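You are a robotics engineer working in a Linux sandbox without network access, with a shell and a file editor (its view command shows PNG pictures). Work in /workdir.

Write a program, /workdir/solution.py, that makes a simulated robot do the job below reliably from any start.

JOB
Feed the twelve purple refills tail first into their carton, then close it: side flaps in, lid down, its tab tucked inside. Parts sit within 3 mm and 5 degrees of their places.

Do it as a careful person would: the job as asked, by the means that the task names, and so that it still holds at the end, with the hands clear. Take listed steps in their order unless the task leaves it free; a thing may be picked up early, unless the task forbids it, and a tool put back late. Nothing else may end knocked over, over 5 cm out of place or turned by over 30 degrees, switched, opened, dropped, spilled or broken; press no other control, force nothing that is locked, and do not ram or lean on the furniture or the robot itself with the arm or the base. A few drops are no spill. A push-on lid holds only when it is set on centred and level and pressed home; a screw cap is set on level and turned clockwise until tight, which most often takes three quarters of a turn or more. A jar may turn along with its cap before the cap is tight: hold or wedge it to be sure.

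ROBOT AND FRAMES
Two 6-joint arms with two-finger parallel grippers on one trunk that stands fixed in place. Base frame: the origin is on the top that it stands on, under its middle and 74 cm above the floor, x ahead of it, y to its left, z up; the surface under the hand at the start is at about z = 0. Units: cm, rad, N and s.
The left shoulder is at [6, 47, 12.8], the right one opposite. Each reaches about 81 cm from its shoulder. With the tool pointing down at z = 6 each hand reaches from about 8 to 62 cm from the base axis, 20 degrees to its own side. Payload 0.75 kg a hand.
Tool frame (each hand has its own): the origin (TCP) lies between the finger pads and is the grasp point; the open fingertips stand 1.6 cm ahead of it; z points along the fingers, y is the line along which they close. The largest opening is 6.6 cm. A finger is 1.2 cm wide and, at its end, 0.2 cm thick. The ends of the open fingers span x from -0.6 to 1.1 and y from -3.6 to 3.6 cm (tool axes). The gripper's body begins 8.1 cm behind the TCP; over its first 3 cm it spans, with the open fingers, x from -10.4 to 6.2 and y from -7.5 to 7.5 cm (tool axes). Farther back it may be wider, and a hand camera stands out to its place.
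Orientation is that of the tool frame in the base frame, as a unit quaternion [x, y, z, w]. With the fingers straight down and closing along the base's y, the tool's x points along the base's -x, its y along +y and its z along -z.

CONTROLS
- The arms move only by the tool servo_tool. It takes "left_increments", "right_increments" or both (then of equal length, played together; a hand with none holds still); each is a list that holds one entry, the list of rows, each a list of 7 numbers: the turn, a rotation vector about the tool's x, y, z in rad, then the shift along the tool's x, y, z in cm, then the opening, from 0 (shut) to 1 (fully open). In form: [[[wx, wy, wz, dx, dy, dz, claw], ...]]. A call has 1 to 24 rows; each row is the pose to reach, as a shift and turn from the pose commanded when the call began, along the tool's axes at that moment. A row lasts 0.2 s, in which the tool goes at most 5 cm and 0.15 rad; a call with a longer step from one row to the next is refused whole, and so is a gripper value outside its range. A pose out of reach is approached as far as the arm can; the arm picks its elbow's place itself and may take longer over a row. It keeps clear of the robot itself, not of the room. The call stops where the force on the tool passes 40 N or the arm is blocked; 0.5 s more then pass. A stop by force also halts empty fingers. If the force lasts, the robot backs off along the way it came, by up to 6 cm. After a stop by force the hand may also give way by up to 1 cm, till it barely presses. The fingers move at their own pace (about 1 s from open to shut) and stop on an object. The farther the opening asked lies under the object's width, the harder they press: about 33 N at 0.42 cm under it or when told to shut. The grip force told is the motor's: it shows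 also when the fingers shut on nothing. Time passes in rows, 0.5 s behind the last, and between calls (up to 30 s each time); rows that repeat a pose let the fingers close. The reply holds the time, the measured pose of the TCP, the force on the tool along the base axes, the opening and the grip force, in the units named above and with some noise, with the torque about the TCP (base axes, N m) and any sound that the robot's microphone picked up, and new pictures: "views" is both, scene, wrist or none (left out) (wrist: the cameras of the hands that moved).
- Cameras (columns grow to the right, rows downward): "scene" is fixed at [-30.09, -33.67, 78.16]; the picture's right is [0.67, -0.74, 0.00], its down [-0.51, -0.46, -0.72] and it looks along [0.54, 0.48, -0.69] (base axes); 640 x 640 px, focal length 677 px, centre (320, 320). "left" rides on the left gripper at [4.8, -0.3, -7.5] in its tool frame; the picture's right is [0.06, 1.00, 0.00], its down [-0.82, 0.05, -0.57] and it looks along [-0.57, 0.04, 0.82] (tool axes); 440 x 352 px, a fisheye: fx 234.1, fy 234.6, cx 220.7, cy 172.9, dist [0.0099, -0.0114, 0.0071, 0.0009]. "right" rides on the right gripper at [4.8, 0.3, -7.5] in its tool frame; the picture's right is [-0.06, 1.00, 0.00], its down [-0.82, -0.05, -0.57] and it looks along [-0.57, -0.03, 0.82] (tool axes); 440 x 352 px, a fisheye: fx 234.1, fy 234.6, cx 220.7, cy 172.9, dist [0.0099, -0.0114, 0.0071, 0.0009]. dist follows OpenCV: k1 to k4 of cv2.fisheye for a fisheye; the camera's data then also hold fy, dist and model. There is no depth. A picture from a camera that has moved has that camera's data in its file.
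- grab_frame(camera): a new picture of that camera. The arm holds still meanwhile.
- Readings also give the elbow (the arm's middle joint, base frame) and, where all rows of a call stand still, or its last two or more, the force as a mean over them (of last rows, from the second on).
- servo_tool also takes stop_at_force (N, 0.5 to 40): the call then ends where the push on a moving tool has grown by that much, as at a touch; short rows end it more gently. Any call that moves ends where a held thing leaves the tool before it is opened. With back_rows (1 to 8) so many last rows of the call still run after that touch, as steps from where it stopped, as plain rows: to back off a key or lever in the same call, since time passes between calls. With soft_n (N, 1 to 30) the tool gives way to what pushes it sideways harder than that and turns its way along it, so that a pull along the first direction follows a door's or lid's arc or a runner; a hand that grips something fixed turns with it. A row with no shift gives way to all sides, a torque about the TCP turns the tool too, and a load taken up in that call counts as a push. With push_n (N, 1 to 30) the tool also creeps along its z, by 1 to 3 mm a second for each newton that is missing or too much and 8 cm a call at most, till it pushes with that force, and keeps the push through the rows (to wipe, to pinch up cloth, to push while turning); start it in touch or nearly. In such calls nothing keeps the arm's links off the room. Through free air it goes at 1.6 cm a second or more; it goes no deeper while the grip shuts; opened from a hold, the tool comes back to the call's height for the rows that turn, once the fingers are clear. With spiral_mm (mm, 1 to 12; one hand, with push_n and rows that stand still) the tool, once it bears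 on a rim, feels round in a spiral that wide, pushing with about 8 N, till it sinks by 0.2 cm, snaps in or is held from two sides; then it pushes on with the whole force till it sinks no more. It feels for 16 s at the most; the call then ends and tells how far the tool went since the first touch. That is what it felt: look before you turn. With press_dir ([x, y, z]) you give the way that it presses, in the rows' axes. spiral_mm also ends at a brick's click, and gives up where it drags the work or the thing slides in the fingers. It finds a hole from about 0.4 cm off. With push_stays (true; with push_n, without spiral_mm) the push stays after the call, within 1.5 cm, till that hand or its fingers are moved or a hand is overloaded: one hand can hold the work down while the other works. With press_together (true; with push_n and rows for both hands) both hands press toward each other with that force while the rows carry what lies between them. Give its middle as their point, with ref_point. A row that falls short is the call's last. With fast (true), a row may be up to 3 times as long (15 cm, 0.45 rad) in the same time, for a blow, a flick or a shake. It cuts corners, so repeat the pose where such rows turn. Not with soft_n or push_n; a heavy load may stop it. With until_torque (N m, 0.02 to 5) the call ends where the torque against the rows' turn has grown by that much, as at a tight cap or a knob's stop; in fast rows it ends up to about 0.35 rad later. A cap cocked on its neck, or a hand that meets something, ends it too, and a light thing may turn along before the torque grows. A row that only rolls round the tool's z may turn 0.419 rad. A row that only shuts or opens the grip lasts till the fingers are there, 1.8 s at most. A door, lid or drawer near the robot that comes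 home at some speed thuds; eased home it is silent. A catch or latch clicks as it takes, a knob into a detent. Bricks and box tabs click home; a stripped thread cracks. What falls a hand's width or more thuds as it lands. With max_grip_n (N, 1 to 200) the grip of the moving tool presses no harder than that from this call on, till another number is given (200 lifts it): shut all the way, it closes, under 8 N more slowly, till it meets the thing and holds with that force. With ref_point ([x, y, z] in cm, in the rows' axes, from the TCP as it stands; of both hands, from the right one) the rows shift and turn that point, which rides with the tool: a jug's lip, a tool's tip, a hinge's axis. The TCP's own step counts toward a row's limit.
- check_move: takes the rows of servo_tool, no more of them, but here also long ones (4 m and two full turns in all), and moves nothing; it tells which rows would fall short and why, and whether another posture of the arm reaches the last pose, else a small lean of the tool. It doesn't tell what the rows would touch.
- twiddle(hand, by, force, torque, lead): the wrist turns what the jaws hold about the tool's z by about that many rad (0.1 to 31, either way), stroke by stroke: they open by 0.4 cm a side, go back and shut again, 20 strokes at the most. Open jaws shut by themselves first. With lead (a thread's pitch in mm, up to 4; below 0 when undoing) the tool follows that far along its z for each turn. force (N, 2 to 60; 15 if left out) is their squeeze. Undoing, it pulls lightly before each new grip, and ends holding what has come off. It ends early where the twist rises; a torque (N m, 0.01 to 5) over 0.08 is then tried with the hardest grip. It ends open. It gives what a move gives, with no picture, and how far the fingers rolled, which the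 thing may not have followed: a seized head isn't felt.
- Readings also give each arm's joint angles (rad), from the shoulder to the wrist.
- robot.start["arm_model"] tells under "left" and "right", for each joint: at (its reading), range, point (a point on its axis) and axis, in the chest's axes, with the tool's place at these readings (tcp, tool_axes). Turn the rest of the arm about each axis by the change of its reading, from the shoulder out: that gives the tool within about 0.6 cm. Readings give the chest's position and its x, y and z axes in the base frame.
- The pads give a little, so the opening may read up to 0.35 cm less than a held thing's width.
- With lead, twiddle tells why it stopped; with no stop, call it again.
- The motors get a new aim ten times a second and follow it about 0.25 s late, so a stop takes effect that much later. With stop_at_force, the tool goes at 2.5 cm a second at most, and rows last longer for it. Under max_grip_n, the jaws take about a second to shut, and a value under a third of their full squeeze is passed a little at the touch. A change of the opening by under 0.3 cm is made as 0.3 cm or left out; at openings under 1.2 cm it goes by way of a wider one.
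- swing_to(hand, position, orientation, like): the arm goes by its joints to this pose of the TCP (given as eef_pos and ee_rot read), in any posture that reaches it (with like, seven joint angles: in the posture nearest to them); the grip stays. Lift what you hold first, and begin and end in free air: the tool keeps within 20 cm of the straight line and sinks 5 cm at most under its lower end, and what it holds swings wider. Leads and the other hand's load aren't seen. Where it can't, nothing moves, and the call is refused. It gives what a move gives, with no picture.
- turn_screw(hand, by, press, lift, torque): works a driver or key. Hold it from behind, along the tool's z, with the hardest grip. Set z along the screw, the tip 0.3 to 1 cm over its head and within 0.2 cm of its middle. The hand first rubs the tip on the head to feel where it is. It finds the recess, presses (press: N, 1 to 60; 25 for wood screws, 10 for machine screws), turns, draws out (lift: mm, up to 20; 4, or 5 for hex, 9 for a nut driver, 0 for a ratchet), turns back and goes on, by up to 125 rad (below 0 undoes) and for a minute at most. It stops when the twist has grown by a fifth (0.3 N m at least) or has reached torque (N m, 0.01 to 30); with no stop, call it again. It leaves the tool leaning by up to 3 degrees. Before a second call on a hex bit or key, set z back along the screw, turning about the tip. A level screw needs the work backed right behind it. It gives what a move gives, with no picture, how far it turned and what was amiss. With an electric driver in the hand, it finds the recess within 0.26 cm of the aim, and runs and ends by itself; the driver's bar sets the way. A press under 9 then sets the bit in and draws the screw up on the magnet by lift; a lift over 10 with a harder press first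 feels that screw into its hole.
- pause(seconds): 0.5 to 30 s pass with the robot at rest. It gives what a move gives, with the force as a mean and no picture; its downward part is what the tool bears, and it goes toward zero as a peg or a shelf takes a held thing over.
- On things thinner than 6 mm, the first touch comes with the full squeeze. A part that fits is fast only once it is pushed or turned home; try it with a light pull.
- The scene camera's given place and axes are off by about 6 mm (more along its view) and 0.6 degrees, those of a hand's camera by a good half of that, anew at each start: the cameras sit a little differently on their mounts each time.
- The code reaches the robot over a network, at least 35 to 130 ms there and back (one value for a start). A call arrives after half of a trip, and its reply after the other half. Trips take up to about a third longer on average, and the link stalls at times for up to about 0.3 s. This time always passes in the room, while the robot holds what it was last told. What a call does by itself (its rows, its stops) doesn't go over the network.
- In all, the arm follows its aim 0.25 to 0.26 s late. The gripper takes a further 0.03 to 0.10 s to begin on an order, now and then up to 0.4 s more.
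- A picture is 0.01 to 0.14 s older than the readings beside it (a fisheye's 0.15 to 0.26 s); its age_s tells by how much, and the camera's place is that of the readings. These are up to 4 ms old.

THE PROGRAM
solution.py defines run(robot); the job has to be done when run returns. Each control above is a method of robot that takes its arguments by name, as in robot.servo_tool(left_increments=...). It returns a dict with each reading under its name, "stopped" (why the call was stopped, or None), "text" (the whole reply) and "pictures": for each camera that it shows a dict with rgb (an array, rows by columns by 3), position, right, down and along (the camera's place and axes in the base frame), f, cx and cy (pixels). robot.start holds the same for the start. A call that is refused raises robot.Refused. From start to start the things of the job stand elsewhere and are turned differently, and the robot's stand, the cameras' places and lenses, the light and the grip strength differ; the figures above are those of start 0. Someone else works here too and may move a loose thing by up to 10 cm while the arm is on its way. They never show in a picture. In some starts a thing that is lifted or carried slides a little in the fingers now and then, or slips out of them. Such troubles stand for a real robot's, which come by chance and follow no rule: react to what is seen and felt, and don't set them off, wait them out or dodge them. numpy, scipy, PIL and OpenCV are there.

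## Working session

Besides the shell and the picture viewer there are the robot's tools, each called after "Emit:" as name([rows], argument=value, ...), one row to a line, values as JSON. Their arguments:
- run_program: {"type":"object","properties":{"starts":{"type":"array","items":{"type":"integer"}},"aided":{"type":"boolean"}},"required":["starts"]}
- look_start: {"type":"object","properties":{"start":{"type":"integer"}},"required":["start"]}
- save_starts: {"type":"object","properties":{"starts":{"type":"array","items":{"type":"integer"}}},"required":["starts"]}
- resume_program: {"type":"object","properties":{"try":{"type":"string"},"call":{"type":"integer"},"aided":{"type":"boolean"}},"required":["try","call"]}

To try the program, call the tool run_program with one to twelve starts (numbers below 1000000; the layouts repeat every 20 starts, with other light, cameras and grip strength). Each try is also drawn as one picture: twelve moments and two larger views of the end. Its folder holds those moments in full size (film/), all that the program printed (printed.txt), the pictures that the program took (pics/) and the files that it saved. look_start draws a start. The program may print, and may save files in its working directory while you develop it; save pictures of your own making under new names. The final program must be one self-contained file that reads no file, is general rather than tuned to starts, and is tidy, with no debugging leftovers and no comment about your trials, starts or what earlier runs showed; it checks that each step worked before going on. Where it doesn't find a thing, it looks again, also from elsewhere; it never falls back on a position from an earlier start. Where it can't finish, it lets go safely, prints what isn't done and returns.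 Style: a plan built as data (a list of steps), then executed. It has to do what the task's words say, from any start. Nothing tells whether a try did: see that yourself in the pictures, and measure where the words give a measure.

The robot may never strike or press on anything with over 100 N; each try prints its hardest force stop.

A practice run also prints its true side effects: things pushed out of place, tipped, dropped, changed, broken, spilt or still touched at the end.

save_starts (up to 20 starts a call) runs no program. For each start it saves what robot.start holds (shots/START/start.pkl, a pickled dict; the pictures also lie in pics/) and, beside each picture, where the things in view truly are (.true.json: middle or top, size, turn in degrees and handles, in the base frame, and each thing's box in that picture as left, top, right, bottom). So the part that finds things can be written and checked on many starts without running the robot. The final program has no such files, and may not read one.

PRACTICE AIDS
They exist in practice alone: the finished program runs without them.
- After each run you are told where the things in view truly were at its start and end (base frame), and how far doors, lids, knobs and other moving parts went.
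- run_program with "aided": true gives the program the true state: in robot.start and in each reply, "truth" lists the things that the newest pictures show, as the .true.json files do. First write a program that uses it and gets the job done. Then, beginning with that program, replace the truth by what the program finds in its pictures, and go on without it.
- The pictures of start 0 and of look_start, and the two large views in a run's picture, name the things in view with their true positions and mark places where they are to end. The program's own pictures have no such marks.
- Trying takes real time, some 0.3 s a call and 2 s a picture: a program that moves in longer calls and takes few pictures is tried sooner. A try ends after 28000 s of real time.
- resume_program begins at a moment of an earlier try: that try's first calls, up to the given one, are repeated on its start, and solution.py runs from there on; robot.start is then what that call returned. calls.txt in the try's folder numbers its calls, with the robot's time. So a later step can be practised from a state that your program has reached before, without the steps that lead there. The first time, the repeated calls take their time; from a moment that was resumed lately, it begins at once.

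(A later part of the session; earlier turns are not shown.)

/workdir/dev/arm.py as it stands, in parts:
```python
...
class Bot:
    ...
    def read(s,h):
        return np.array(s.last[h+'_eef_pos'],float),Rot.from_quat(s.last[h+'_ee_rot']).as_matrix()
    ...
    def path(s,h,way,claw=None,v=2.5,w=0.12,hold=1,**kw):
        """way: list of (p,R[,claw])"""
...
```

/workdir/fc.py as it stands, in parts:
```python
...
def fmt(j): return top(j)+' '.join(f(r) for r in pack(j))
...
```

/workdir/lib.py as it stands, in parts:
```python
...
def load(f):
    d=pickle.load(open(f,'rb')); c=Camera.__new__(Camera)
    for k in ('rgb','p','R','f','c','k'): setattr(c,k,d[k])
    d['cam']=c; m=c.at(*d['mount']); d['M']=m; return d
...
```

```bash
cd /workdir; sed -n 308,318p src/c_arm.py; sed -n 1,45p src/d_job.py; cat src/b_board.py
```

```text
        view = find_board(camera, self.slots, known)
        if view is None:
            return known and camera.at(known.p, known.R)
        ends = np.array([[0, 22, 6], [0, -22, 6]])
        moved = known is not None and abs(view.project(ends) - known.project(ends)).max() > 2.5
        if known is None or moved:
            self.view, (self.origin, self.axes) = view, board_frame(camera, view)
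        if moved:
            self.age += 2500
            raise Trouble("the board has moved")
        return view


# ---------------------------------------------------------------- getting ready

STEEP, FLAT = 40, 68       # degrees by which the fingers lean from straight down


def steep(arm, x, y, z):
    """A pose with y counted toward the arm's own side."""
    return np.array([x, y * arm.side, z], float), arm.tilted(STEEP)


def park(arm):
    arm.move(steep(arm, 0, 25, 29), opening=OPENING)


def find_work(cell, attempt):
    if cell.survey() is None:
        for arm in cell.arms.values():
            arm.move((np.array([30 - 6 * attempt, arm.side * (26 + 6 * attempt), 36]), arm.pose()[1]))
        raise Trouble("the board is not in view")


def take_posture(cell, attempt):
    """Brings each hand over its own racks, in the posture in which it works."""
    for arm in cell.arms.values():
        p, R = arm.pose()
        arm.move((np.array([8, arm.side * max(22, abs(p[1])), 33]), R))
    for arm in cell.arms.values():
        view = steep(arm, 0, 20 - 3 * attempt, 30 + attempt)
        arm.swing(view)
        arm.calibrate()
        arm.locate()
        arm.settle(view, 0.3)
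        arm.look()
    for arm in cell.arms.values():
        park(arm)


def learn_offsets(cell, attempt, hand):
    """Looks at the board from where the hand will let a refill go, and from where it will hold one up."""
    arm = cell.arms[hand]
    arm.move(steep(arm, 0, 10, 29), steep(arm, -1, -1, 27))
    arm.look()
    arm.move(steep(arm, -1, -1, 38.5))

# ---------------------------------------------------------------- the work board

RIM, HALF_X, HALF_Y = 20.1, 2.27, 2.63     # the carton's mouth
FLOOR = 1.5                                # the carton's floor
FLAP, LID, TAB = 1.85, 4.1, 1.3            # lengths from the creases
LENGTH, WIDTH, SLOT_FOOT = 18.0, 2.7, 1.3  # a refill, and where its tail stands in a rack
SLOTS = [(x, side * y) for y in (22.5, 18.0, 13.5) for x in (-4.0, 4.0) for side in (1, -1)]

# The mat, the carton's holder and the four racks, as pairs of opposite corners.
BLOCKS = np.array([((-8.37, -26.86, 0.829), (8.37, 26.86, 0.83)),
                   ((-3.83, -4.22, 0.83), (3.83, 4.22, 6.97))]
                  + [((x - 1.62, y - 7.21, 0.83), (x + 1.62, y + 7.21, 6.02))
                     for x in (-4, 4) for y in (-18, 18)])
CARTON = [((-2.5, -2.85, 6), (2.5, 2.85, 20.2)), ((-2.1, -3.7, 20), (2.3, 3.7, 22)),
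          ((2, -2.8, 20), (3.4, 2.8, 22.5)), ((3, -2.8, 21.5), (5.3, 2.8, 25))]
EDGE_NOISE = 1.5                           # px, allowing for errors that neighbours share
EDGE_BIAS = 0.48                           # px by which wood bleeds into the mat


def block_edges(step):
    """Points along all edges of the blocks, their directions and their blocks' numbers."""
    rows = []
    for i, (low, high) in enumerate(BLOCKS):
        for a in range(3):
            u, v = (a + 1) % 3, (a + 2) % 3
            n = max(1, int((high[a] - low[a]) / step))
            for pu in (low[u], high[u]):
                for pv in (low[v], high[v]):
                    part = np.zeros((n, 7))
                    part[:, a] = low[a] + (high[a] - low[a]) * (np.arange(n) + 0.5) / n
                    part[:, u], part[:, v], part[:, 3 + a], part[:, 6] = pu, pv, 1, i
                    rows.append(part)
    rows = np.concatenate(rows)
    return rows[:, :3], rows[:, 3:6], rows[:, 6].astype(int)


EDGES = block_edges(0.6)


def first_hit(origin, rays, boxes):
    """The number of the box that each ray meets first (-1: none), and the distance."""
    d = np.where(abs(rays) < 1e-9, 1e-9, rays)[:, None, :]
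    a, b = (boxes[None, :, 0] - origin) / d, (boxes[None, :, 1] - origin) / d
    near, far = np.minimum(a, b).max(-1), np.maximum(a, b).min(-1)
    t = np.where((near < far) & (near > 0), near, 1e3)
    return np.where(t.min(1) < 1e3, t.argmin(1), -1), t.min(1)


def solids(slots):
    """The blocks and all that stands on them and may hide them."""
    refills = [((x - 0.3, y - 1.45, 6), (x + 0.3, y + 1.45, 19.4)) for x, y in slots]
    return np.concatenate([BLOCKS, np.array(CARTON + refills, float)])


def outline(camera, slots, free):
    """Edge points at which wood borders on the mat in this view, with normals toward the wood."""
    points, tangents, block = EDGES
    low, high = BLOCKS[block, 0], BLOCKS[block, 1]
    facing = ((points <= low + 1e-6) & (camera.p < low)) | ((points >= high - 1e-6) & (camera.p > high))
    uv, n, scale = camera.normals(points, tangents)
    keep = np.where(block == 0, points[:, 2] >= high[:, 2] - 1e-6, facing.sum(1) == 1)
    keep &= ((points - camera.p) @ camera.R[:, 2] > 1) & (scale > 0.6)
    keep &= ((uv > 4) & (uv < np.array(free.shape[::-1]) - 5)).all(1) & (sample(free, uv) > 0.5)
    points, uv, n, block, facing = points[keep], uv[keep], n[keep], block[keep], facing[keep]
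    ahead, behind = (first_hit(camera.p, camera.rays(uv + s * n), solids(slots))[0] for s in (2.5, -2.5))
    keep = (ahead == 0) != (behind == 0)
    keep &= np.where(ahead == 0, behind, ahead) == np.where(block == 0, -1, block)
    n = n * np.where(ahead == 0, -1, 1)[:, None]
    inward = camera.rays(uv + 2 * n)
    beside = camera.p + inward * first_hit(camera.p, inward, BLOCKS)[1][:, None]
    keep &= (block == 0) | ((abs(beside - points) * facing).sum(1) < 0.01)
    return points[keep], uv[keep], n[keep]


def contrast(image, free, uv, normals, gap):
    """Mean rise of the image across many candidate outlines at once."""
    def pick(source, q):
        return source[np.clip(q[..., 1] + 0.5, 0, source.shape[0] - 1).astype(int),
                      np.clip(q[..., 0] + 0.5, 0, source.shape[1] - 1).astype(int)]
    rise = pick(image, uv + gap * normals) - pick(image, uv - gap * normals)
    limit = 0.5 * np.ptp(np.percentile(image, [10, 90]))
    return (np.clip(rise, -limit, limit) * pick(free, uv)).mean(-1)


def aim(camera, slots, free, span):
    """Turns the camera, by up to span degrees about each axis, onto the board's outline."""
    points, uv, n = (a[::2] for a in outline(camera, slots, np.ones_like(free)))
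    if len(points) < 20:
        return camera
    steps = np.radians(np.arange(-span, span + 0.01, 1.0))
    grid = np.array([(a, b, c) for a in steps for b in steps for c in steps[::2]])
    flow = np.stack([(camera.nudged(np.r_[0, 0, 0, camera.R @ e * 0.02]).project(points) - uv) / 0.02
                     for e in np.eye(3)], -1)
    score = contrast(blurred(warmth(camera.rgb), 1.5), free, uv + np.einsum("nij,gj->gni", flow, grid), n, 3)
    return camera.nudged(np.r_[0, 0, 0, camera.R @ grid[score.argmax()]])


def fit_board(camera, slots, free, prior, stiffness):
    """The camera laid onto the outline, the share of it that matches, and how firmly it holds."""
    image = warmth(camera.rgb)
    for reach in (8, 5, 3, 2, 2, 2):
        points, uv, n = outline(camera, slots, free)
        if len(points) < 40:
            return camera, 0.0, None
        offset, rise = steepest_rise(image, uv, n, reach)
        good = rise > max(2.0, 0.25 * np.percentile(rise, 75))
        strain = np.r_[camera.p - prior.p, turn_of(camera.R @ prior.R.T)]
        slopes = camera.slopes(points[good], n[good])
        step, rest = robust_step(slopes, offset[good] - EDGE_BIAS, max(0.5, reach / 4), stiffness, strain)
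        camera = camera.nudged(step)
    slopes = slopes[abs(rest) < 0.7]
    return camera, len(slopes) / len(points), slopes.T @ slopes


def find_board(camera, slots, known=None):
    """The scene camera placed in the board's frame, or None. Known is where it was placed last."""
    free = np.ones(camera.rgb.shape[:2], np.float32)
    image = blurred(warmth(camera.rgb), 2.5)
    middle = np.array([24.0, 0, 0])
    shifts = np.array([(x, y, 0) for x in np.arange(-16, 16.1) for y in np.arange(-20, 20.1)])
    guesses = []
    for yaw in np.radians(np.arange(-30, 31, 3)):
        R = turn([0, 0, yaw])
        view = camera.at(R.T @ (camera.p - middle), R.T @ camera.R)
        points, _, n = (a[::2] for a in outline(view, slots, free))
        if len(points) > 20:
            score = contrast(image, free, view.project(points + (shifts @ R)[:, None]), n, 4)
            guesses.append((score.max(), view.at(view.p - shifts[score.argmax()] @ R, view.R)))
    views = [view for _, view in sorted(guesses, key=lambda guess: -guess[0])[:3]]
    if known is not None:
        views.append(camera.at(known.p, known.R))
    fits = [fit_board(view, slots, free, view, np.diag([0.1] * 3 + [30.0] * 3)) for view in views]
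    view, match, _ = max(fits, key=lambda fit: fit[1], default=(None, 0, None))
    return view if match > 0.45 else None


def board_frame(camera, view):
    """The board's origin and axes in the base frame, from one camera placed in both frames."""
    R = camera.R @ view.R.T
    origin = camera.p - R @ view.p
    ray = unit(origin - camera.p)
    return origin - ray * origin[2] / ray[2], turn([0, 0, turn_of(R)[2]])


def colours(camera, points):
    """The picture's colours at a grid of points."""
    uv = camera.project(points).astype(np.float32)
    return cv2.remap(blurred(camera.rgb, 0.6), uv[..., 0], uv[..., 1], cv2.INTER_LINEAR)


def swing_of(view, head, up):
    """The turn about x by which a refill hangs out of line, from its stripes; None where none shows."""
    angles = np.radians(np.arange(-15, 15.01, 0.25))
    down, across = np.meshgrid(np.arange(5, 17, 0.15), np.arange(-2.2, 2.21, 0.1), indexing="ij")
    stripes = []
    for angle in angles:
        u = turn([angle, 0, 0]) @ up
        face = np.log(colours(view, head - down[..., None] * u + across[..., None] * np.cross(u, [1, 0, 0])) + 8)
        stripes.append(abs(np.median(np.diff(face, axis=1), axis=0)).sum() / 3)
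    return angles[np.argmax(stripes)] if max(stripes) > 1.4 else None


def at_rim(x, y):
    return np.stack(np.broadcast_arrays(x, y, RIM), -1)


def patch(camera, xs, ys):
    """The colour of a rectangle at the height of the rim, relative to that of the mat."""
    here, mat = (np.median(colours(camera, at_rim(np.linspace(*x, 8)[:, None], np.linspace(*y, 8))), axis=(0, 1))
                 for x, y in ((xs, ys), ((-0.5, 0.5), (4.8, 5.5))))
    return (here + 1) / (mat + 1)


def lid_angle(camera):
    """How far the lid stands open, in degrees. Seen from above, a raised lid widens from its hinge."""
    if patch(camera, (-1, 1.5), (-2, 1)).mean() < 1.7:
        return 90.0
    x = np.arange(-1.5, 2.1, 0.06)
    start, slope = (a.reshape(-1, 1) for a in np.meshgrid(np.arange(1.3, 3.2, 0.02), np.arange(-0.1, 0.6, 0.005)))
    y = start + slope * (HALF_X - x)
    width = widening = 0
    for side in (1, -1):
        inner, outer = (np.sqrt(colours(camera, at_rim(x, side * (y + gap)))) for gap in (-0.06, 0.06))
        best = np.linalg.norm((outer - inner).mean(1), axis=-1).argmax()
        width, widening = width + start[best, 0], widening + slope[best, 0]
    return np.degrees(np.arctan2(widening * (camera.p[2] - RIM), width + widening * (HALF_X - camera.p[0])))


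def flap_shows(camera, side):
    """Whether, seen from above, plain card lies beside the mouth where the bluish mat should show."""
    red, _, blue = patch(camera, (0.6, 1.4), (3.25 * side, 3.5 * side))
    return red > 1.14 * blue
```

```bash
cd /workdir; cat src/e67.py; cat src/y_fill.py; cat src/z_dbg.py; cat src/e55.py; cat fc.py sx.py
```

```text
GRASP=19.35; SIDE=1.14
def pick(arm):
    slot = next((slot for slot in arm.cell.slots if slot[1] * arm.side > 0), None)
    x, y = slot[0], abs(slot[1])
    over, head = steep(arm, x, y + 0.85, 22.3), steep(arm, x, y + 0.85, GRASP)
    arm.move(steep(arm, x, y, 26), over, opening=2.6)
    arm.cell.survey()
    arm.look()
    arm.settle(over, 0.3, 1)
    arm.move(head, speed=1.2)
    arm.settle(head, 0.15, 2)
    arm.look()
    arm.grip(0, 5)
    arm.load = Load(arm, slot)
    p, R = arm.pose()
    arm.load.depth = SLOT_FOOT+LENGTH-(p+R@TIP)[2]
    arm.cell.slots.remove(slot)
    arm.move((p + [0, 0, 6], R), speed=1.2)
def led(arm,pose):
    p,R=arm.as_read(*pose); lead=np.mean(arm.leads[-5:],0)
    return p+lead[:3],turn(lead[3:])@R
Goal=namedtuple('Goal','x y z lean twist push go')
def way(load,g):
    arm=load.arm; out=-arm.side
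    goal=np.array([g.x+BIAS[arm.name],g.y*out,g.z]); room=np.clip(g.x+1.92,-.1,.9); less=np.clip((.9-room)*1.5,0,1.3)
    def at(t,u,short=0):
        tail=goal+[-room*t-short*(1-t),-.3*out*t,4.5*u]; p,R=load.pose([0,0,0],g.lean-less*t); Z=turn([0,0,np.radians(g.twist)*out])
        return tail+Z@p,Z@R
    return goal,at,room
def error(load,g):
    goal,at,_=way(load,g); return load.where()[0]-goal,np.degrees(turn_of(load.arm.pose()[1]@at(0,0)[1].T))
def stroke(load,g,prev,short):
    arm=load.arm; goal,at,room=way(load,g); slack=DEAD_BAND*[-1,1,1,1,-1,-1]
    rows=[]
    if prev is not None:
        was=way(load,prev)[1]; rows=([was(1,0),was(1.2,0),was(1,.5)] if room>.8 else [was(0,.5,.1),was(0,1,.1),was(1.2,1)])
        a,b=rows[-1][0],at(1,1)[0]; k=2+int(abs(a-b)[1]/.25)
        rows+=[(a+(b-a)*(i+1)/k,at(1,1)[1]) for i in range(k)]+[at(1,1)]*2
    rows+=[at(t,t,short) for t in (.8,.6,.4,.2,0,0,0)]
    arm.play([(*led(arm,r),slack) for r in rows])
    p,R=arm.reading(); arm.leads.append(np.r_[arm.aim[0]-p,turn_of(arm.aim[1]@R.T)])
def lower(load,n):
    arm=load.arm; out=-arm.side; mouth=load.where()[0][0]; G=goals(n); prev=None
    first=not hasattr(arm,'leads'); trial=Goal(-.6,.5,5.5,2.,0,0,0); g=trial if first else G[0]
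    arm.move(load.pose([mouth,.6*out*np.sign(g.y),17],.5),way(load,g)[1](1,1),speed=1)
    if first:
        p,R=arm.reading(); arm.leads=[np.r_[arm.aim[0]-p,turn_of(arm.aim[1]@R.T)]]
        for i in range(4): stroke(load,trial,prev,0); arm.leads=arm.leads[i==0:]; prev=trial
        arm.locate()
    for g in G:
        reached=-9; ends=[]
        for i in range(20):
            short=0 if not g.push else .11 if reached>-.03 else .09-.004*i+.06*(i==0)
            stroke(load,g,prev,short); prev=g
            for look in (0,1):
                ends[i:]=[arm.reading()]; e,off=error(load,g)
                reached=max(true_tail(load,r)[0] for r in ends)-way(load,g)[0][0]
                bad=max(abs(e[1])/(.05 if g.y>1.05 else .07),abs(e[2])/.3,abs(off).max()/.35,(-e[0]/.13 if g.push else abs(e[0])/.1 if n<11 else abs(e[0])/.04)) if g.go else 0
                good=bad<1+.06*i and (reached>-.03 or not g.push)
                if look or not (good or i==0): break
                arm.locate(); dump('stroke %s'%D.step[12:]); tail,up=load.where(); e,off=error(load,g)
                log('creep',D.step[12:],arm.name[0],('go' if g.go else 'push')+str(i),way(load,g)[0],e+[0,0,0],off,tail+9*up,'max %.2f'%(max(true_tail(load,r)[0] for r in ends)-way(load,g)[0][0]))
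            log('all',D.step[12:],arm.name[0],i,e+[short,0,0],off)
            if good: break
def true_tail(load,reading):
    arm=load.arm; cell=arm.cell; p,R=reading; offset=arm.offsets.mean(Offsets.key(p,R,cell.age))
    return cell.axes.T@(p+offset[:3]-cell.origin+turn(offset[3:])@R@load.tail)
def _lg(arm, tight):
    arm.load = None
    arm.grip(0.6)
    p, R = arm.pose()
    arm.move((p + [-.1, 0, 2.0], R), speed=1)
    arm.move(steep(arm, -.3, 0, 26.5),opening=5.3)
    keep(arm,arm.locate() or arm.camera(),'fill')
    arm.move(steep(arm, 0, 12, 27))
_let_go=_lg
def feed(cell, attempt, hand, n):
    arm = cell.arms[hand]; other,=[a for a in cell.arms.values() if a is not arm]
    if abs(other.pose()[0][1]) < 22: park(other)
    if arm.load is None: pick(arm)
    enter(arm.load, max(-1.85,min(-.2,XS[n]-.7)), -0.6 * arm.side)
    lower(arm.load, n)
    let_go(arm, False)
BIAS={'left':-.02,'right':.07}
XS=[1.50,1.22,.81]+[.56-.65*((n-2)//2)+.24*(1-n%2) for n in range(3,12)]
SHORT=[.5,.5,.5,.35,0,.35,0,.35,0,.2,0,0]
def goals(n):
    G=[]; y=1.02 if n%2 else 1.1; slope=.042
    if n in (1,3): G.append(Goal(XS[n-1]-.41+4*slope,-.6,5.5,1.5,0,True,False))
    if n and n%2==0: G.append(Goal(XS[n-1]-.41+2.2*slope,y,3.7,1.5,0,True,n>2))
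    if SHORT[n] or n==11: G.append(Goal(XS[n]-SHORT[n],y,[4.4,4.1,4.1][n] if n<3 else 3.7,2.9 if n<3 else 1.5+2*SHORT[n],0,False,True))
    return G
PLAN[4:16]=[Step(f"feed refill {n + 1}", feed, (("left","right","right","left")[n%4], n), 3) for n in range(12)]
def put_back(arm): pass
fill_only()

# ---- fill study hooks
import json
_let_go=let_go
def dump(tag):
    if D.truth: log('truth',json.dumps(dict(tag=tag,n=D.n,O=D.O.tolist(),truth=D.truth)))
def let_go(arm,*a,**k):
    arm.cell.picture(arm.name); p,R=arm.pose(); tail,up=arm.load.where() if arm.load else (p*0,p*0)
    log('release',D.step,arm.name[0],tail,np.degrees(up[:2])); dump('held '+D.step)
    _let_go(arm,*a,**k); dump(D.step)
def close_up(cell,attempt):
    arm=cell.arms['left']
    for y,z in ((-1,27),(0.5,24.5)):
        arm.move(steep(arm,-0.5,y,z+1.5),opening=5.3); arm.move(steep(arm,-0.5,y,z),speed=1); cell.call('pause',seconds=1)
        keep(arm,arm.look(),'fill'); dump('end')
    arm.move(steep(arm,0,0,27),steep(arm,0,12,27))
def fill_only():
    PLAN[16:]=[Step('look',close_up,(),1)]
def fill_and_close():
    PLAN.insert(16,Step('look',close_up,(),1))

# ---- development hooks
import pickle,sys,zlib,base64
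np.set_printoptions(precision=2,suppress=True,linewidth=170)
class D: n=0; truth=None; O=None; cell=None; step=''; S=None; first=0; last=99; keep=False; trace=True
def log(name,*a): print(*a,file=open(name+'.txt','a'))
_call=Cell.call
def call(self,control,**a):
    r=_call(self,control,**a); D.n+=1; D.cell=self
    if D.O is None and self.robot.start.get('truth'):
        for t in self.robot.start['truth']:
            if t['name'].endswith('lid'): D.O=np.array([18.8,t['pivot'][1],0])
    if r.get('truth') and control=='grab_frame': D.truth=r['truth']
    if r.get('stopped') and not ('tuck' in D.step and 'held thing' in r['stopped']): print(f'[{D.n}] STOP',D.step,r['stopped'][:70])
    extra=[l for l in r.get('text','').split('\n') if not l.startswith(('clock','left_','right_','chest','left joints','right joints'))]
    if extra and control!='grab_frame': log('extra',D.n,D.step,extra)
    return r
Cell.call=call
def keep(arm,cam,tag):
    pickle.dump(dict(rgb=cam.rgb,p=cam.p,R=cam.R,f=cam.f,c=cam.c,k=cam.k,arm=arm.name,pose=arm.pose(),mount=(arm.mount.p,arm.mount.R),truth=D.truth,O=D.O,slots=list(arm.cell.slots)),open(f'{D.n:04d}_{arm.name[0]}_{tag}.pkl','wb'))
_locate=Arm.locate
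def locate(self):
    p0,R0=self.pose(); cam=_locate(self); p,R=self.pose()
    log('locate',f'[{D.n}] {self.name[0]} {D.step}','LOST' if cam is None else '',p,'jump',p-p0,np.degrees(turn_of(R@R0.T)).round(1))
    return cam
Arm.locate=locate
_above=view_from_above
def view_from_above(arm):
    cam=_above(arm); keep(arm,cam,'top'); log('close',D.n,'TOP %.1f'%lid_angle(cam),flap_shows(cam,1),flap_shows(cam,-1),parts()); return cam
def tips(a):
    p,R=a.pose(); c=R[:,1]*np.sign(R[0,1]); w=a.width()
    return 'F%s B%s w%.2f %.0fN'%((p+R@TIP-c*w/2)[[0,2]]-[0,RIM],(p+R@TIP+c*w/2)[[0,2]]-[0,RIM],w,a.cell.state[a.name+'_gripper_force']) if w>.3 else 'T%s'%((p+R@TIP)-[0,0,RIM])
def parts():
    if not D.truth: return ''
    d={t['name'][18:]:t for t in D.truth if 'now' in t}
    return ' '.join('%s %g'%(k[:3],v['now']) for k,v in sorted(d.items()))+(' %s'%(np.array(d['lid']['pivot'])-D.O).round(1)[:2] if 'lid' in d else '')
def inside():
    if not D.truth: return ''
    T=[(*(t['centre']-D.O),t['tilt']) for t in D.truth if 'refill' in t['name'] and 'carton' not in t['name'] and abs(t['centre'][1]-D.O[1])<4 and 'board' not in t['name']]
    return ' '.join('(%.1f %.1f|%g%s)'%(t[0],t[1],t[3],' HIGH%.1f'%t[2] if t[2]>10.7 else '') for t in sorted(T,key=lambda t:(t[1]>0,-t[0])))
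_glide=Arm.glide
def glide(self,*a,**k):
    ok=_glide(self,*a,**k)
    if D.trace and D.O is not None: self.cell.picture('scene')
    log('close',D.n,self.name[0],sys._getframe(1).f_code.co_name,tips(self),parts()); return ok
Arm.glide=glide
_grip=Arm.grip
def grip(self,*a,**k):
    ok=_grip(self,*a,**k)
    if 'tuck' in D.step and sys._getframe(1).f_code.co_name=='sink_tab':
        if D.trace and D.O is not None: self.cell.picture('scene')
        log('close',D.n,self.name[0],'loosen',tips(self),parts())
    return ok
Arm.grip=grip
_settle=Arm.settle
def settle(self,*a,**k):
    _settle(self,*a,**k)
    if 'tuck' in D.step and sys._getframe(1).f_code.co_name in('hold_lid','pinch_tab') and self.pose()[0][2]<23.5:
        if D.trace and D.O is not None: self.cell.picture('scene')
        log('close',D.n,self.name[0],'settled',tips(self),parts(),'est %.1f'%lid_under(self.cell.arms['right']))
Arm.settle=settle
_swing_of=swing_of
def swing_of(*a):
    r=_swing_of(*a); log('log',D.n,'swing',r if r is None else round(np.degrees(r),1)); return r
def held(load,tag):
    if not D.truth: return
    tail,up=load.where(); mid=tail+9*up
    T=[(np.array(t['centre'])-D.O,t['tilt']) for t in D.truth if t['name']=='purple ink refill']
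    c,tilt=min(T,key=lambda t:np.linalg.norm(t[0]-mid))
    log('held',D.n,D.step,load.arm.name[0],tag,c-mid,tilt,'w %.2f %.0fN'%(load.arm.width(),load.arm.cell.state[load.arm.name+'_gripper_force']))
_inspect=Load.inspect
def inspect(self,view):
    held(self,'mouth'); return _inspect(self,view)
Load.inspect=inspect
_creep=Arm.creep
def creep(self,*a):
    if self.load: held(self.load,'low')
    return _creep(self,*a)
Arm.creep=creep
def state_of(cell,number):
    cam=lambda c:{k:v for k,v in c.__dict__.items() if k!='rgb'}
    d=dict(cell=dict({k:v for k,v in cell.__dict__.items() if k not in('robot','state','arms')},view=cam(cell.view)),O=D.O,n=D.n,number=number,arms={h:dict({k:v for k,v in a.__dict__.items() if k not in('cell','mount','offsets','given','brightest')},
        mount=cam(a.mount),offsets=(a.offsets.seen,a.offsets.firmness,a.offsets.pull)) for h,a in cell.arms.items()})
    print('STATE',D.n,repr(base64.b85encode(zlib.compress(pickle.dumps(d)))),file=open(f'state_{number}_{D.n}.txt','w'))
def restore(robot,S):
    S=pickle.loads(zlib.decompress(base64.b85decode(S)))
    def cam(d): m=Camera.__new__(Camera); m.__dict__.update(d); m.rgb=np.zeros((352,440,3),np.uint8); return m
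    cell=Cell.__new__(Cell); cell.robot=robot; cell.state=dict(robot.start); cell.__dict__.update(S['cell']); cell.view=cam(cell.view); cell.arms={}
    if 'left_eef_pos' not in robot.start: cell.state.update(robot.pause(seconds=.5))
    D.n=S['n']; D.O=S['O']; D.first=S['number']
    for h,s in S['arms'].items():
        a=Arm.__new__(Arm); a.cell=cell; s=dict(s); a.mount=cam(s.pop('mount')); a.offsets=o=Offsets(); o.seen,o.firmness,o.pull=s.pop('offsets'); a.__dict__.update(s); cell.arms[h]=a
        firm=block_diag(*o.firmness); inv=np.linalg.inv(np.eye(len(firm))+firm@o.kernel(o.seen,o.seen)); o.weights,o.gain=inv@np.concatenate(o.pull),inv@firm
    return cell
_carry=carry_out
def carry_out(cell,step):
    number=PLAN.index(step)+D.first; D.step=step.words
    if number in (4,16,19): state_of(cell,number)
    ok=_carry(cell,step)
    if 4<=number: log('log',D.n,step.words,inside())
    return ok
_run=run
def run(robot):
    global Cell
    if D.S:
        cell=restore(robot,D.S); Cell=lambda robot:cell; del PLAN[:D.first]
    _run(robot); print(parts())
_enter=enter
def enter(load,x,y):
    _move=Arm.move; zs=[]
    def move(self,*a,**k): _move(self,*a,**k); zs.append(round(load.where()[0][2],1))
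    Arm.move=move
    try: _enter(load,x,y)
    finally: Arm.move=_move; log('carry',D.step,load.arm.name[0],*zs)
D.trace=False
def leans():
    T=[(*(np.array(t['centre'])-D.O),t['tilt']) for t in D.truth if t['name']=='purple ink refill']
    S=sorted([r for r in T if abs(r[1])<4],key=lambda r:-r[0])
    return ''.join('.' if r[3]==90 else 'abcdefghijklmnopqrstuvwxyz'[r[3]-91] if r[3]>90 else str(90-r[3]) for r in S)+' %.2f'%np.mean([r[0] for r in S] or [9])
def see(arm,tag):
    arm.cell.picture(arm.name); dump(tag); log('ob',D.n,tag,leans(),parts(),tips(arm))
_gl=Arm.glide
def glide(self,*a,**k):
    _gl(self,*a,**k); see(self,sys._getframe(1).f_code.co_name)
Arm.glide=glide
def trial(cell,attempt):
    arm=cell.arms['left']; at=lambda x:steep(arm,x,0,20.6)
    arm.move(steep(arm,0,0,25),opening=OPENING); arm.look(); arm.move(at(0),speed=1); arm.look(); see(arm,'astride')
    for x in (1.7,-1.7,1.7,-1.5,1.3,-1.3,1.2,-1.1):
        arm.move(at(x),speed=.15); see(arm,'push %.1f'%x); arm.move(at(0),speed=.15); see(arm,'back')
    arm.move(steep(arm,0,0,27))
PLAN[20:]=[Step('trial',trial,(),1)]
def carry_out(cell,step,_c=carry_out):
    if step.words=='trial': state_of(cell,20)
    return _c(cell,step)
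import sys,json,numpy as np
def pack(j):
    O=np.array(j['O']); R=[]
    for t in j['truth']:
        if t['name']=='purple ink refill' and abs(t['centre'][1]-O[1])<4 and t['centre'][2]<25:
            yaw=(t['yaw']+90)%180-90
            R.append((*(np.array(t['centre'])-O),t['tilt'],yaw,t['yaw']))
    return sorted(R,key=lambda r:-r[0])
def top(j):
    O=np.array(j['O']); s=''
    for t in j['truth']:
        if t['name'].endswith('lid'): s+='t%+.0f%+.0f '%tuple(10*(np.array(t['pivot'])-O-[2.05,0,0])[:2])
    return s
def f(r):
    return '%.1f%s%.0f%s%d%+d%s'%(r[0],'LR'[int(r[1]>0)],abs(r[1])*10-10,'/' if r[3]!=90 else '|',abs(90-r[3]),r[4],'^%.1f'%(r[2]-10.5) if r[2]>10.7 else '')
def fmt(j): return top(j)+' '.join(f(r) for r in pack(j))
def errs(j):
    R=pack(j); out=[]
    for s in (-1,1):
        row=[r for r in R if r[1]*s>0]
        if len(row)!=6: return 'n/a'
        out.append([(r[0]-(1.63-.652*k),abs(r[1])-1.33,r[4],abs(90-r[3])) for k,r in enumerate(row)])
    E=[out[(k+i)%2][k] for k in range(6) for i in range(2)]
    return 'dx '+' '.join('%+3.0f'%(100*e[0]) for e in E)+' | dy '+' '.join('%.0f'%(-10*e[1]) for e in E)+' | tw '+' '.join('%d'%e[2] for e in E)+' | lean '+''.join('%d'%e[3] for e in E)+' | worst %.2f %.1f'%(max(np.hypot(e[0],e[1]) for e in E),max(np.hypot(e[2]*(e[3]>0),e[3]) for e in E))
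if __name__=='__main__':
    mode=sys.argv[1]
    for d in sys.argv[2:]:
        J=[json.loads(l) for l in open(d+'/truth.txt')]
        if mode=='steps':
            print(d[5:])
            for j in J:
                if j['tag'].startswith('feed'): print(' ',j['tag'][12:],fmt(j))
        elif mode=='early':
            print(d[5:])
            for j in J[:24]:
                if 'trial' not in j['tag'] and 'held' not in j['tag']: print(' ',j['tag'].replace('feed refill ',''),fmt(j))
        elif mode=='err':
            K=[j for j in J if j['tag']=='end']; print(d[5:],top(K[-1]),errs(K[-1])) if K else print(d,'no end')
        else:
            for j in J:
                if j['tag'].split()[0] in mode.split(','): print(' ',j['n'],j['tag'],fmt(j))
import sys,json,re,numpy as np
from fc import pack,f,top
B={'l':[],'r':[]}
for d in sys.argv[2:]:
    J=[j for j in (json.loads(l) for l in open(d+'/truth.txt')) if j['tag'].startswith(('stroke','feed'))]
    C=[l for l in open(d+'/creep.txt')]; i=0; lo,hi=map(int,sys.argv[1].split('-')); b={'l':[],'r':[]}
    for k,j in enumerate(J):
        R=pack(j); H=[r for r in R if r[2]>11.5]; S=[r for r in R if r[2]<=11.5]
        if j['tag'].startswith('stroke'):
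            c=C[i]; i+=1; v=[np.array(x.split(),float) for x in re.findall(r'\[([^\]]*)\]',c)]; n=int(c.split()[0])
            if H: b[c.split()[1]].append(np.array(H[-1][:3])-v[3])
            last=i==len(C) or C[i].split()[0]!=c.split()[0] or C[i].split()[2][:2]!=c.split()[2][:2]
            if lo<=n<=hi and last: print(n,c.split()[2],'%.2f e%+.2f m%s y%+.2f'%(v[0][0],v[1][0],c.split()[-1],v[1][1]),'|',top(j),' '.join(map(f,S[-3:])),end='\n' if 'push' in c else '')
        elif lo<=int(j['tag'][12:])<=hi: print('  ->',top(j),' '.join(map(f,S[-4:])))
    print(d[5:],'bias',{h:np.mean(b[h],0).round(2).tolist() for h in b},'strokes',len(open(d+'/all.txt').readlines()))
```

```bash
cd /workdir; ls runs | tail -12; ls runs/$(ls runs | tail -1) | head -40; python3 - <<'E'
import json,glob
d=sorted(glob.glob('runs/091*'))[0]
J=[json.loads(l) for l in open(d+'/truth.txt')]
seen=set()
for t in J[-1]['truth']:
    if t['name'] not in seen: seen.add(t['name']); print(t)
E
python3 fc.py err runs/088* runs/091*; cat pv.py | head -30
```

```text
085_start1021
086_start1384
087_start1021
087_start1384
088_start1021
088_start1384
089_start1021
089_start1384
090_start1021
090_start1384
091_start1021
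091_start1384
0056_l_fill.pkl
0089_r_fill.pkl
0128_r_fill.pkl
0165_l_fill.pkl
0195_l_fill.pkl
0220_r_fill.pkl
0253_r_fill.pkl
0277_l_fill.pkl
0309_l_fill.pkl
0341_r_fill.pkl
0373_r_fill.pkl
0410_l_fill.pkl
0415_l_fill.pkl
0419_l_fill.pkl
all.txt
calls.txt
carry.txt
creep.txt
film
film.png
held.txt
locate.txt
log.txt
pics
printed.txt
release.txt
solution.py
state_16_411.txt
state_4_27.txt
truth.txt
{'name': 'purple ink refill', 'centre': [17.9, -0.8, 10.5], 'size': [18.0, 2.7, 0.4], 'yaw': 164.0, 'tilt': 88, 'foot_top_z': [1.5, 19.5]}
{'name': 'purple ink carton left flap', 'centre': [18.9, 3.5, 21.1], 'handles': [[18.7, 3.8, 21.7]], 'moves': 'turns', 'axis': [-1.0, 0.0, 0.0], 'pivot': [18.7, 3.1, 20.1], 'now': 112.0, 'shut_open': [0.0, 140.0]}
{'name': 'purple ink carton lid', 'centre': [22.0, 0.5, 21.7], 'handles': [[23.0, 0.5, 23.3]], 'moves': 'turns', 'axis': [0.0, 1.0, 0.0], 'pivot': [20.8, 0.5, 20.1], 'now': 121.4, 'shut_open': [0.0, 150.0]}
{'name': 'purple ink carton tuck tab', 'centre': [23.3, 0.5, 24.2], 'handles': [[23.6, 0.5, 24.6]], 'moves': 'turns', 'axis': [0.0, -1.0, 0.0], 'pivot': [23.1, 0.5, 23.5], 'now': 12.0, 'shut_open': [100.0, 0.0]}
{'name': 'purple ink carton right flap', 'centre': [18.9, -2.7, 21.0], 'handles': [[18.8, -3.1, 21.7]], 'moves': 'turns', 'axis': [1.0, 0.0, 0.0], 'pivot': [18.8, -2.2, 20.1], 'now': 118.1, 'shut_open': [0.0, 140.0]}
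088_start1021 t-0+0  dx +27  +7 +22 +32 +27 +17 +23 +33 +28 +28 +43 +13 | dy 0 1 2 0 0 2 1 0 0 1 1 0 | tw 0 1 11 9 -1 -5 10 7 -1 -1 1 0 | lean 111111111113 | worst 0.45 11.0
088_start1384 t-0+0  dx +27  +7 +22  +2 +17 +17 +23 +13  +8 +28 +33 -37 | dy 3 0 1 1 3 0 0 1 1 0 3 1 | tw -7 0 8 0 -11 -4 6 5 -8 -9 0 1 | lean 111112222220 | worst 0.47 11.0
091_start1021 t-0+0  dx +27  +7 +22 +12  +7 +27 +33 +13  +8 +38 +43 -27 | dy 1 1 2 0 0 1 2 0 0 1 1 0 | tw -3 2 5 3 -4 -4 1 0 -16 -9 1 0 | lean 011112222221 | worst 0.45 16.1
091_start1384 t-0+1  dx +27  +7 +22 +12 +17 +17 +23 +13 +18 +28 +43  +3 | dy 3 -1 1 1 1 0 0 1 1 -1 3 2 | tw -9 0 10 0 -6 -1 9 1 -1 -1 6 0 | lean 011112222233 | worst 0.54 10.0
exec(open('lib.py').read())
ims=[]
for d in sys.argv[1:]:
  for bg,fg in list(zip(sorted(glob.glob(d+'/*_bg.pkl')),sorted(glob.glob(d+'/*_fg.pkl'))))[:2]:
    c=load(bg)['cam']; F=pickle.load(open(fg,'rb'))
    ims.append(cv2.resize(c.rgb[:200,140:300],None,fx=2.4,fy=2.4,interpolation=cv2.INTER_CUBIC))
    for rgb,tail,up,T in F:
        im=cv2.resize(rgb[:200,140:300],None,fx=2.4,fy=2.4,interpolation=cv2.INTER_CUBIC)
        for s in (1,-1):
          for h in (0,2,4):
            u=(c.project(tail+h*up+[0,s*1.33,0])-[140,0]+.5)*2.4; cv2.circle(im,tuple(u.astype(int)),1,(255,0,0),-1)
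        ims.append(im)
grid(ims[:8],4)
```

```bash
cd /workdir; cat lib.py; python3 - <<'E'
import pickle,cv2,numpy as np,glob
ims=[]
for d in ('runs/091_start1021','runs/091_start1384'):
    fs=sorted(glob.glob(d+'/*_fill.pkl'))
    for f in (fs[3],fs[-1]):
        s=pickle.load(open(f,'rb')); ims.append(cv2.resize(s['rgb'][20:260,100:340],None,fx=2.6,fy=2.6,interpolation=cv2.INTER_CUBIC))
im=np.vstack([np.hstack(ims[:2]),np.hstack(ims[2:])]); cv2.imwrite('v/a1.png',im[...,::-1])
E
```

```text
import pickle,glob,json,time,sys
for f in ('a_geo','b_board','c_arm'): exec(open(f'/workdir/src/{f}.py').read())
np.set_printoptions(precision=2,suppress=True,linewidth=170)
def load(f):
    d=pickle.load(open(f,'rb')); c=Camera.__new__(Camera)
    for k in ('rgb','p','R','f','c','k'): setattr(c,k,d[k])
    d['cam']=c; m=c.at(*d['mount']); d['M']=m; return d
def pic(f):
    j=json.load(open(f[:-4]+'.json')); j['rgb']=cv2.imread(f)[...,::-1].copy(); return Camera(j)
def ortho(c,o,u,v,ur,vr,res=.01,gain=None):
    a=np.arange(*ur,res); b=np.arange(*vr,res); P=np.array(o,float)+a[None,:,None]*np.array(u,float)+b[:,None,None]*np.array(v,float)
    uv=c.project(P).astype(np.float32); im=cv2.remap(c.rgb,uv[...,0],uv[...,1],cv2.INTER_CUBIC)
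    return im if gain is None else (255*(im/255)**gain).astype(np.uint8)
def grid(ims,cols,out='/workdir/v/a.png'):
    h=max(i.shape[0] for i in ims); w=max(i.shape[1] for i in ims)
    ims=[np.pad(i if i.ndim==3 else np.dstack([i]*3),((0,h-i.shape[0]+2),(0,w-i.shape[1]+2),(0,0))) for i in ims]
    ims=ims+[ims[0]*0]*(-len(ims)%cols)
    cv2.imwrite(out,np.vstack([np.hstack(ims[i:i+cols]) for i in range(0,len(ims),cols)])[...,::-1])
def label(im,t): im=np.ascontiguousarray(im); cv2.putText(im,t,(3,14),0,.5,(255,255,0),1); return im
```

View /workdir/v/a1.png

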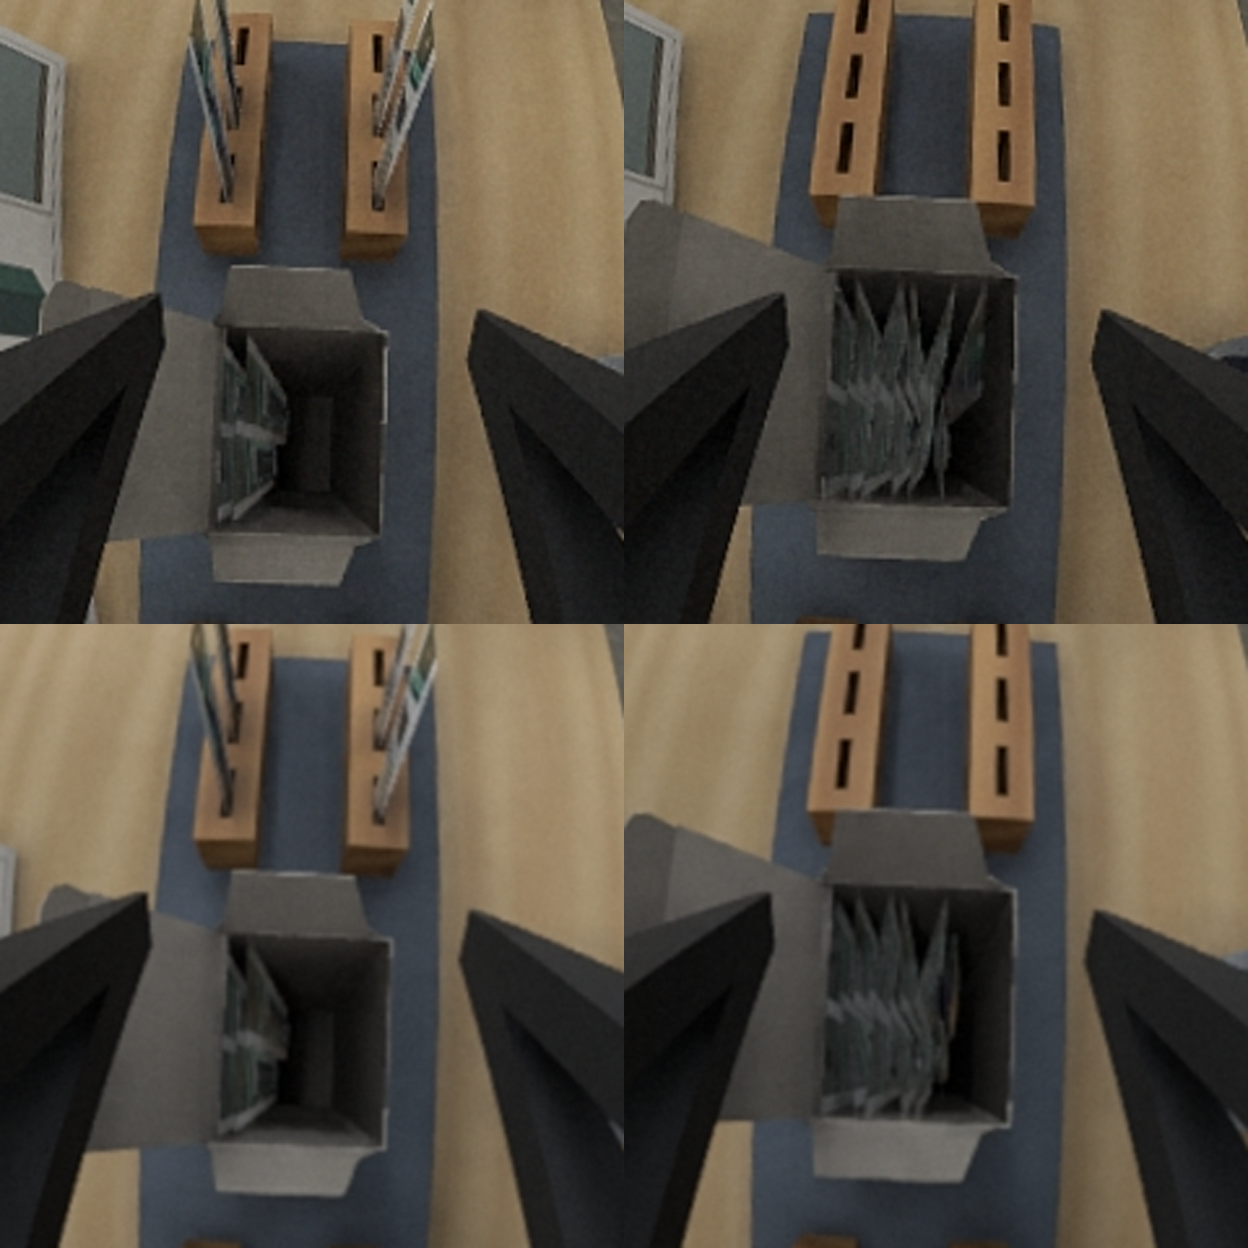

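```bash
cd /workdir; python3 - <<'E'
import glob,json,os
from fc import fmt
last=None
for d in sorted(glob.glob('runs/0[4-8]*')):
    r=d[5:8]
    if r==last or not os.path.exists(d+'/truth.txt'): continue
    last=r
    src=open(d+'/solution.py').read()
    tag=[f[4:-3] for f in sorted(glob.glob('src/e*.py')) if len(open(f).read())>150 and open(f).read() in src]
    J=[json.loads(l) for l in open(d+'/truth.txt')]
    print(d[5:],','.join(tag),fmt(J[-1])[:130])
E
```

```text
049_start3013  t-0+0 1.9L-3/1-8 1.6R2/1+1 1.0L3/1+1 1.0R2/1+11 0.5L1/1-7 0.3R2/2+1 -0.2L2/2+7 -0.3R2/2+6 -0.8L2/2-9 -1.0R2/2+0 -1.5R1/2+11 -1.6L3
050_start3013 e33 t-0-1 1.3L-1/5-1 1.1R0/6-9 -0.3L3|0+0 -1.2R2|0+76 -1.4L3|0+17 -1.9L3|0+19 -1.9R2|0-23
052_start1021 e35 t-0-1 -0.2L2/13+0
053_start1021 e36 t+0+1 1.6R3/3+2 1.2L1/4-1 1.0R3/4-3 0.7L2/5+0 0.4R2/6-2 0.0L2/7-1 -0.2R1/7-5 -0.6L1/7+4 -0.9R0/7-6
054_start1021 e37 t-0+1 1.9L0|0-13 1.6R3|0-12 0.6L2/3-3 0.5R3/3-1 0.1L-3/3-1 -0.3R3/3+0 -0.6L2/2+0 -0.8R3/2-1 -1.2L1/1-2 -1.4R3/1-1 -1.7L2/1+0 -2.0R
055_start1021 e37,e38 t+0+0 1.2L3/1-7 0.7L0/2-7 0.5R3/2-1 0.0L3/2-1 -0.1R1/2-7 -0.8L3/1-1
056_start1021 e37,e39 t-10+1 0.4L-1/7-6 0.1R4/7-1 -0.2L1/7-4 -0.4R4/6-1 -0.7L-3/6+4 -1.1R4/5-2 -1.4L1/5-3 -1.6R4/4-3 -1.9L0/4-3 -2.1R4/3-4 -2.4L1/3-4 -2
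057_start1021 e40 t-0+0 1.9L3/2-1 1.7R2/2-1 1.4L3/3-2 1.2R2/3-2 0.9L3/3-1 0.7R2/4-2 0.4L2/4+0 0.2R2/5-3 -0.2L1/5+3 -0.5R2/5-4 -0.8L1/5+3 -1.9R3|0-4
058_start1021  t-0-1 -0.3L3/12+0
059_start1021 e41 t-0+0 1.9L2|0-2 1.7R2|0-16 1.3L2|0-4 1.1R3|0+0 0.7L0|0-1 0.4R0|0-1 -0.1L1|0-3 -0.3R3|0-2 -0.7L1|0+3 -1.0R3|0+5 -1.3L2|0-1 -1.8R3|0
060_start1021  t-0+0 1.9L2|0+1 1.7R2|0+2 1.3L2|0+1 1.1R3|0+1 0.7L0|0+0 0.4R0|0+0 -0.1L1|0-5 -0.3R3|0-17 -0.7L1|0+17 -1.0R3|0+2 -1.3L2|0+1 -1.8R3|
061_start1021 e42 t-2-2 1.2L2/5+3 1.0R1/5+10 0.6L3/5+6 0.4R2/4+10 0.1L0/4+10 -0.3R-1/4+9 -0.7L1/4+8 -1.0R2/4+9 -1.2L2/4+13 -1.5R2/3+13 -1.8L3/3+15
062_start1021 e43 t+0-3 1.3L3/4+10 1.1R0/4+19 0.7L3/3+14 0.5R2/3+20 0.2L1/3+20 -0.2R-2/3+19 -0.6L2/3+18 -0.9R2/3+21 -1.1L3/2+26 -1.4R1/2+31 -1.7L4/1
063_start1021 e44 t+5+12 1.8R-9/5-7 1.6R14/5+2 1.2L-10/4-3 1.0R15/4+1 0.7R-8/4+0 0.3R11/4+0 -0.1R-9/4+0 -0.4R15/3+0 -0.6L-10/3+4 -1.1L-9/2+1
064_start1384 e45 t-0+0 1.4L3/3-2 1.1R2/2+0 0.8L2/2-1 0.6R2/1-1 0.3L3/1-1 0.1R2|0-1 -0.2L3|0-1 -0.5R1/1+0 -0.8L3/1+0 -1.0R1/2-1 -1.3L3/2+0 -1.5R2/3-
065_start1384  t+0+0 1.1L2/6-4 0.8R3/5+0 0.5L1/5-2 0.3R3/4-1 0.0L1/4-1 -0.2R3/3-1 -0.6L2/3-1 -0.8R2/2-2 -1.1L2/2+0 -1.3R3/1-2 -1.7L2/1-2 -1.8R3|0
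066_start1384 e46 2.1L3/1+0 1.8R3/2-1 1.6L2/2+0 1.3R3/3+0 1.0L2/3+0 0.8R3/4+0 0.2L3/2+0 -0.1R2/3+0 -0.6L3/2+0 -0.8R2/2-1 -1.2L3/2+0 -1.4R3/3+0
067_start1021 e47 t+0+1 2.0L2|0-3 1.7R0|0+5 1.4L1|0-2 1.0R2/1+4 0.8L2/1-1 0.5R1/1+1 0.1L2/1-1 -0.1R3/1+0 -0.4L1/1+0 -0.7R3/2+0 -1.0L0/2+1 -1.7R2|0-4
071_start1021 e49 t+0-1 1.3L2/5-7 1.1R1/5+2 0.8L3/4-3 0.6R2/4+0 0.2L1/4+0 -0.2R-1/4+0 -0.6L1/4-2 -0.8R2/4+0 -1.1L3/3+0 -1.3R2/3-1 -1.6L3/2+0 -1.9R2/
072_start1021 e50 t-0+0 1.9L2/1-1 1.7R2/2+0 1.1L2/2+1 1.1R3/2+3 0.5L2/2-3 0.4R2/2-3 -0.2L2/3+3 -0.2R3/2+6 -0.7L0/3-8 -0.8R3/3-3 -1.4R2/3+6 -1.6L1/3+
075_start1021 e52 t-0-1 1.8L0/1-5 1.5R0/2-2 1.0L3/2+3 1.0R2/2+2 0.3L3/2-11 0.3R2/2-2 -0.2R2/2+2 -0.3L3/2+2 -0.9R1/2-7 -1.0L3/2-5 -1.5R2/2+5 -1.6L3/3
076_start1021 e53 t+0+0 1.8L0|0-3 1.5R1|0-3 0.9R3|0+1 0.8L2|0+0 0.1L2|0-6 0.1R3|0-3 -0.4R2|0-5 -0.6L2|0-3 -1.2L2|0-6 -1.2R3|0-8 -1.8R2|0+0 -2.0L3|0+
078_start1021 e55 t-0+0 1.2L2/2+10 0.5L3/2-5 -0.1R2/3+1 -0.2L3/3+2 -0.7L3/3-1 -0.7R2/4-5
079_start1021 e56 t-0-1 -0.1L2/13+0
080_start1021 e56,e57 t-0-1 1.7L1/3+0 1.2L3/4+0 0.7L3/5+0 0.2L3/5-2 -0.3L3/5+0 -0.8L3/6+0
081_start1021 e58 t+0+0 1.5L3/3+1 1.2R2/1-1 0.7L3/1+7 0.6R2/1+5 0.0L2/1-5 0.0R1/1-7 -0.5R2/1+0 -0.6L3/1+7 -1.2L3/1-4 -1.2R2|0-11 -1.7R2|0+0 -1.9L2|0
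083_start2110 e58,e60 t-0+1 -0.9R-1/4+0 -1.3L2/3+2 -1.7R3/2+0 -2.0L2/1+2
084_start3136 e61 t+0+0 0.5L1/12+0
087_start1021 e64 t+0+0 1.0L2/6-6 0.9R3/6+0 0.4R1/6+7 0.3L3/6+0 -0.3L2/6-3 -0.4R2/5-5 -0.9L3/4+0 -1.4L2/3-2 -2.0R1|0+2
088_start1021 e65 t-0+0 1.9L3/1+0 1.7R2/1+1 1.3L3/1+9 1.2R1/1+11 0.6L3/1-1 0.5R1/1-5 0.0L3/1+7 -0.1R2/1+10 -0.7L3/1-1 -0.7R2/1-1 -1.2R2/1+1 -1.5L3/3
089_start1021  t-0+1 1.9L2/1-1 1.7R3/2+0 1.2R3/2+1 0.7R-1/1-10^2.8
```

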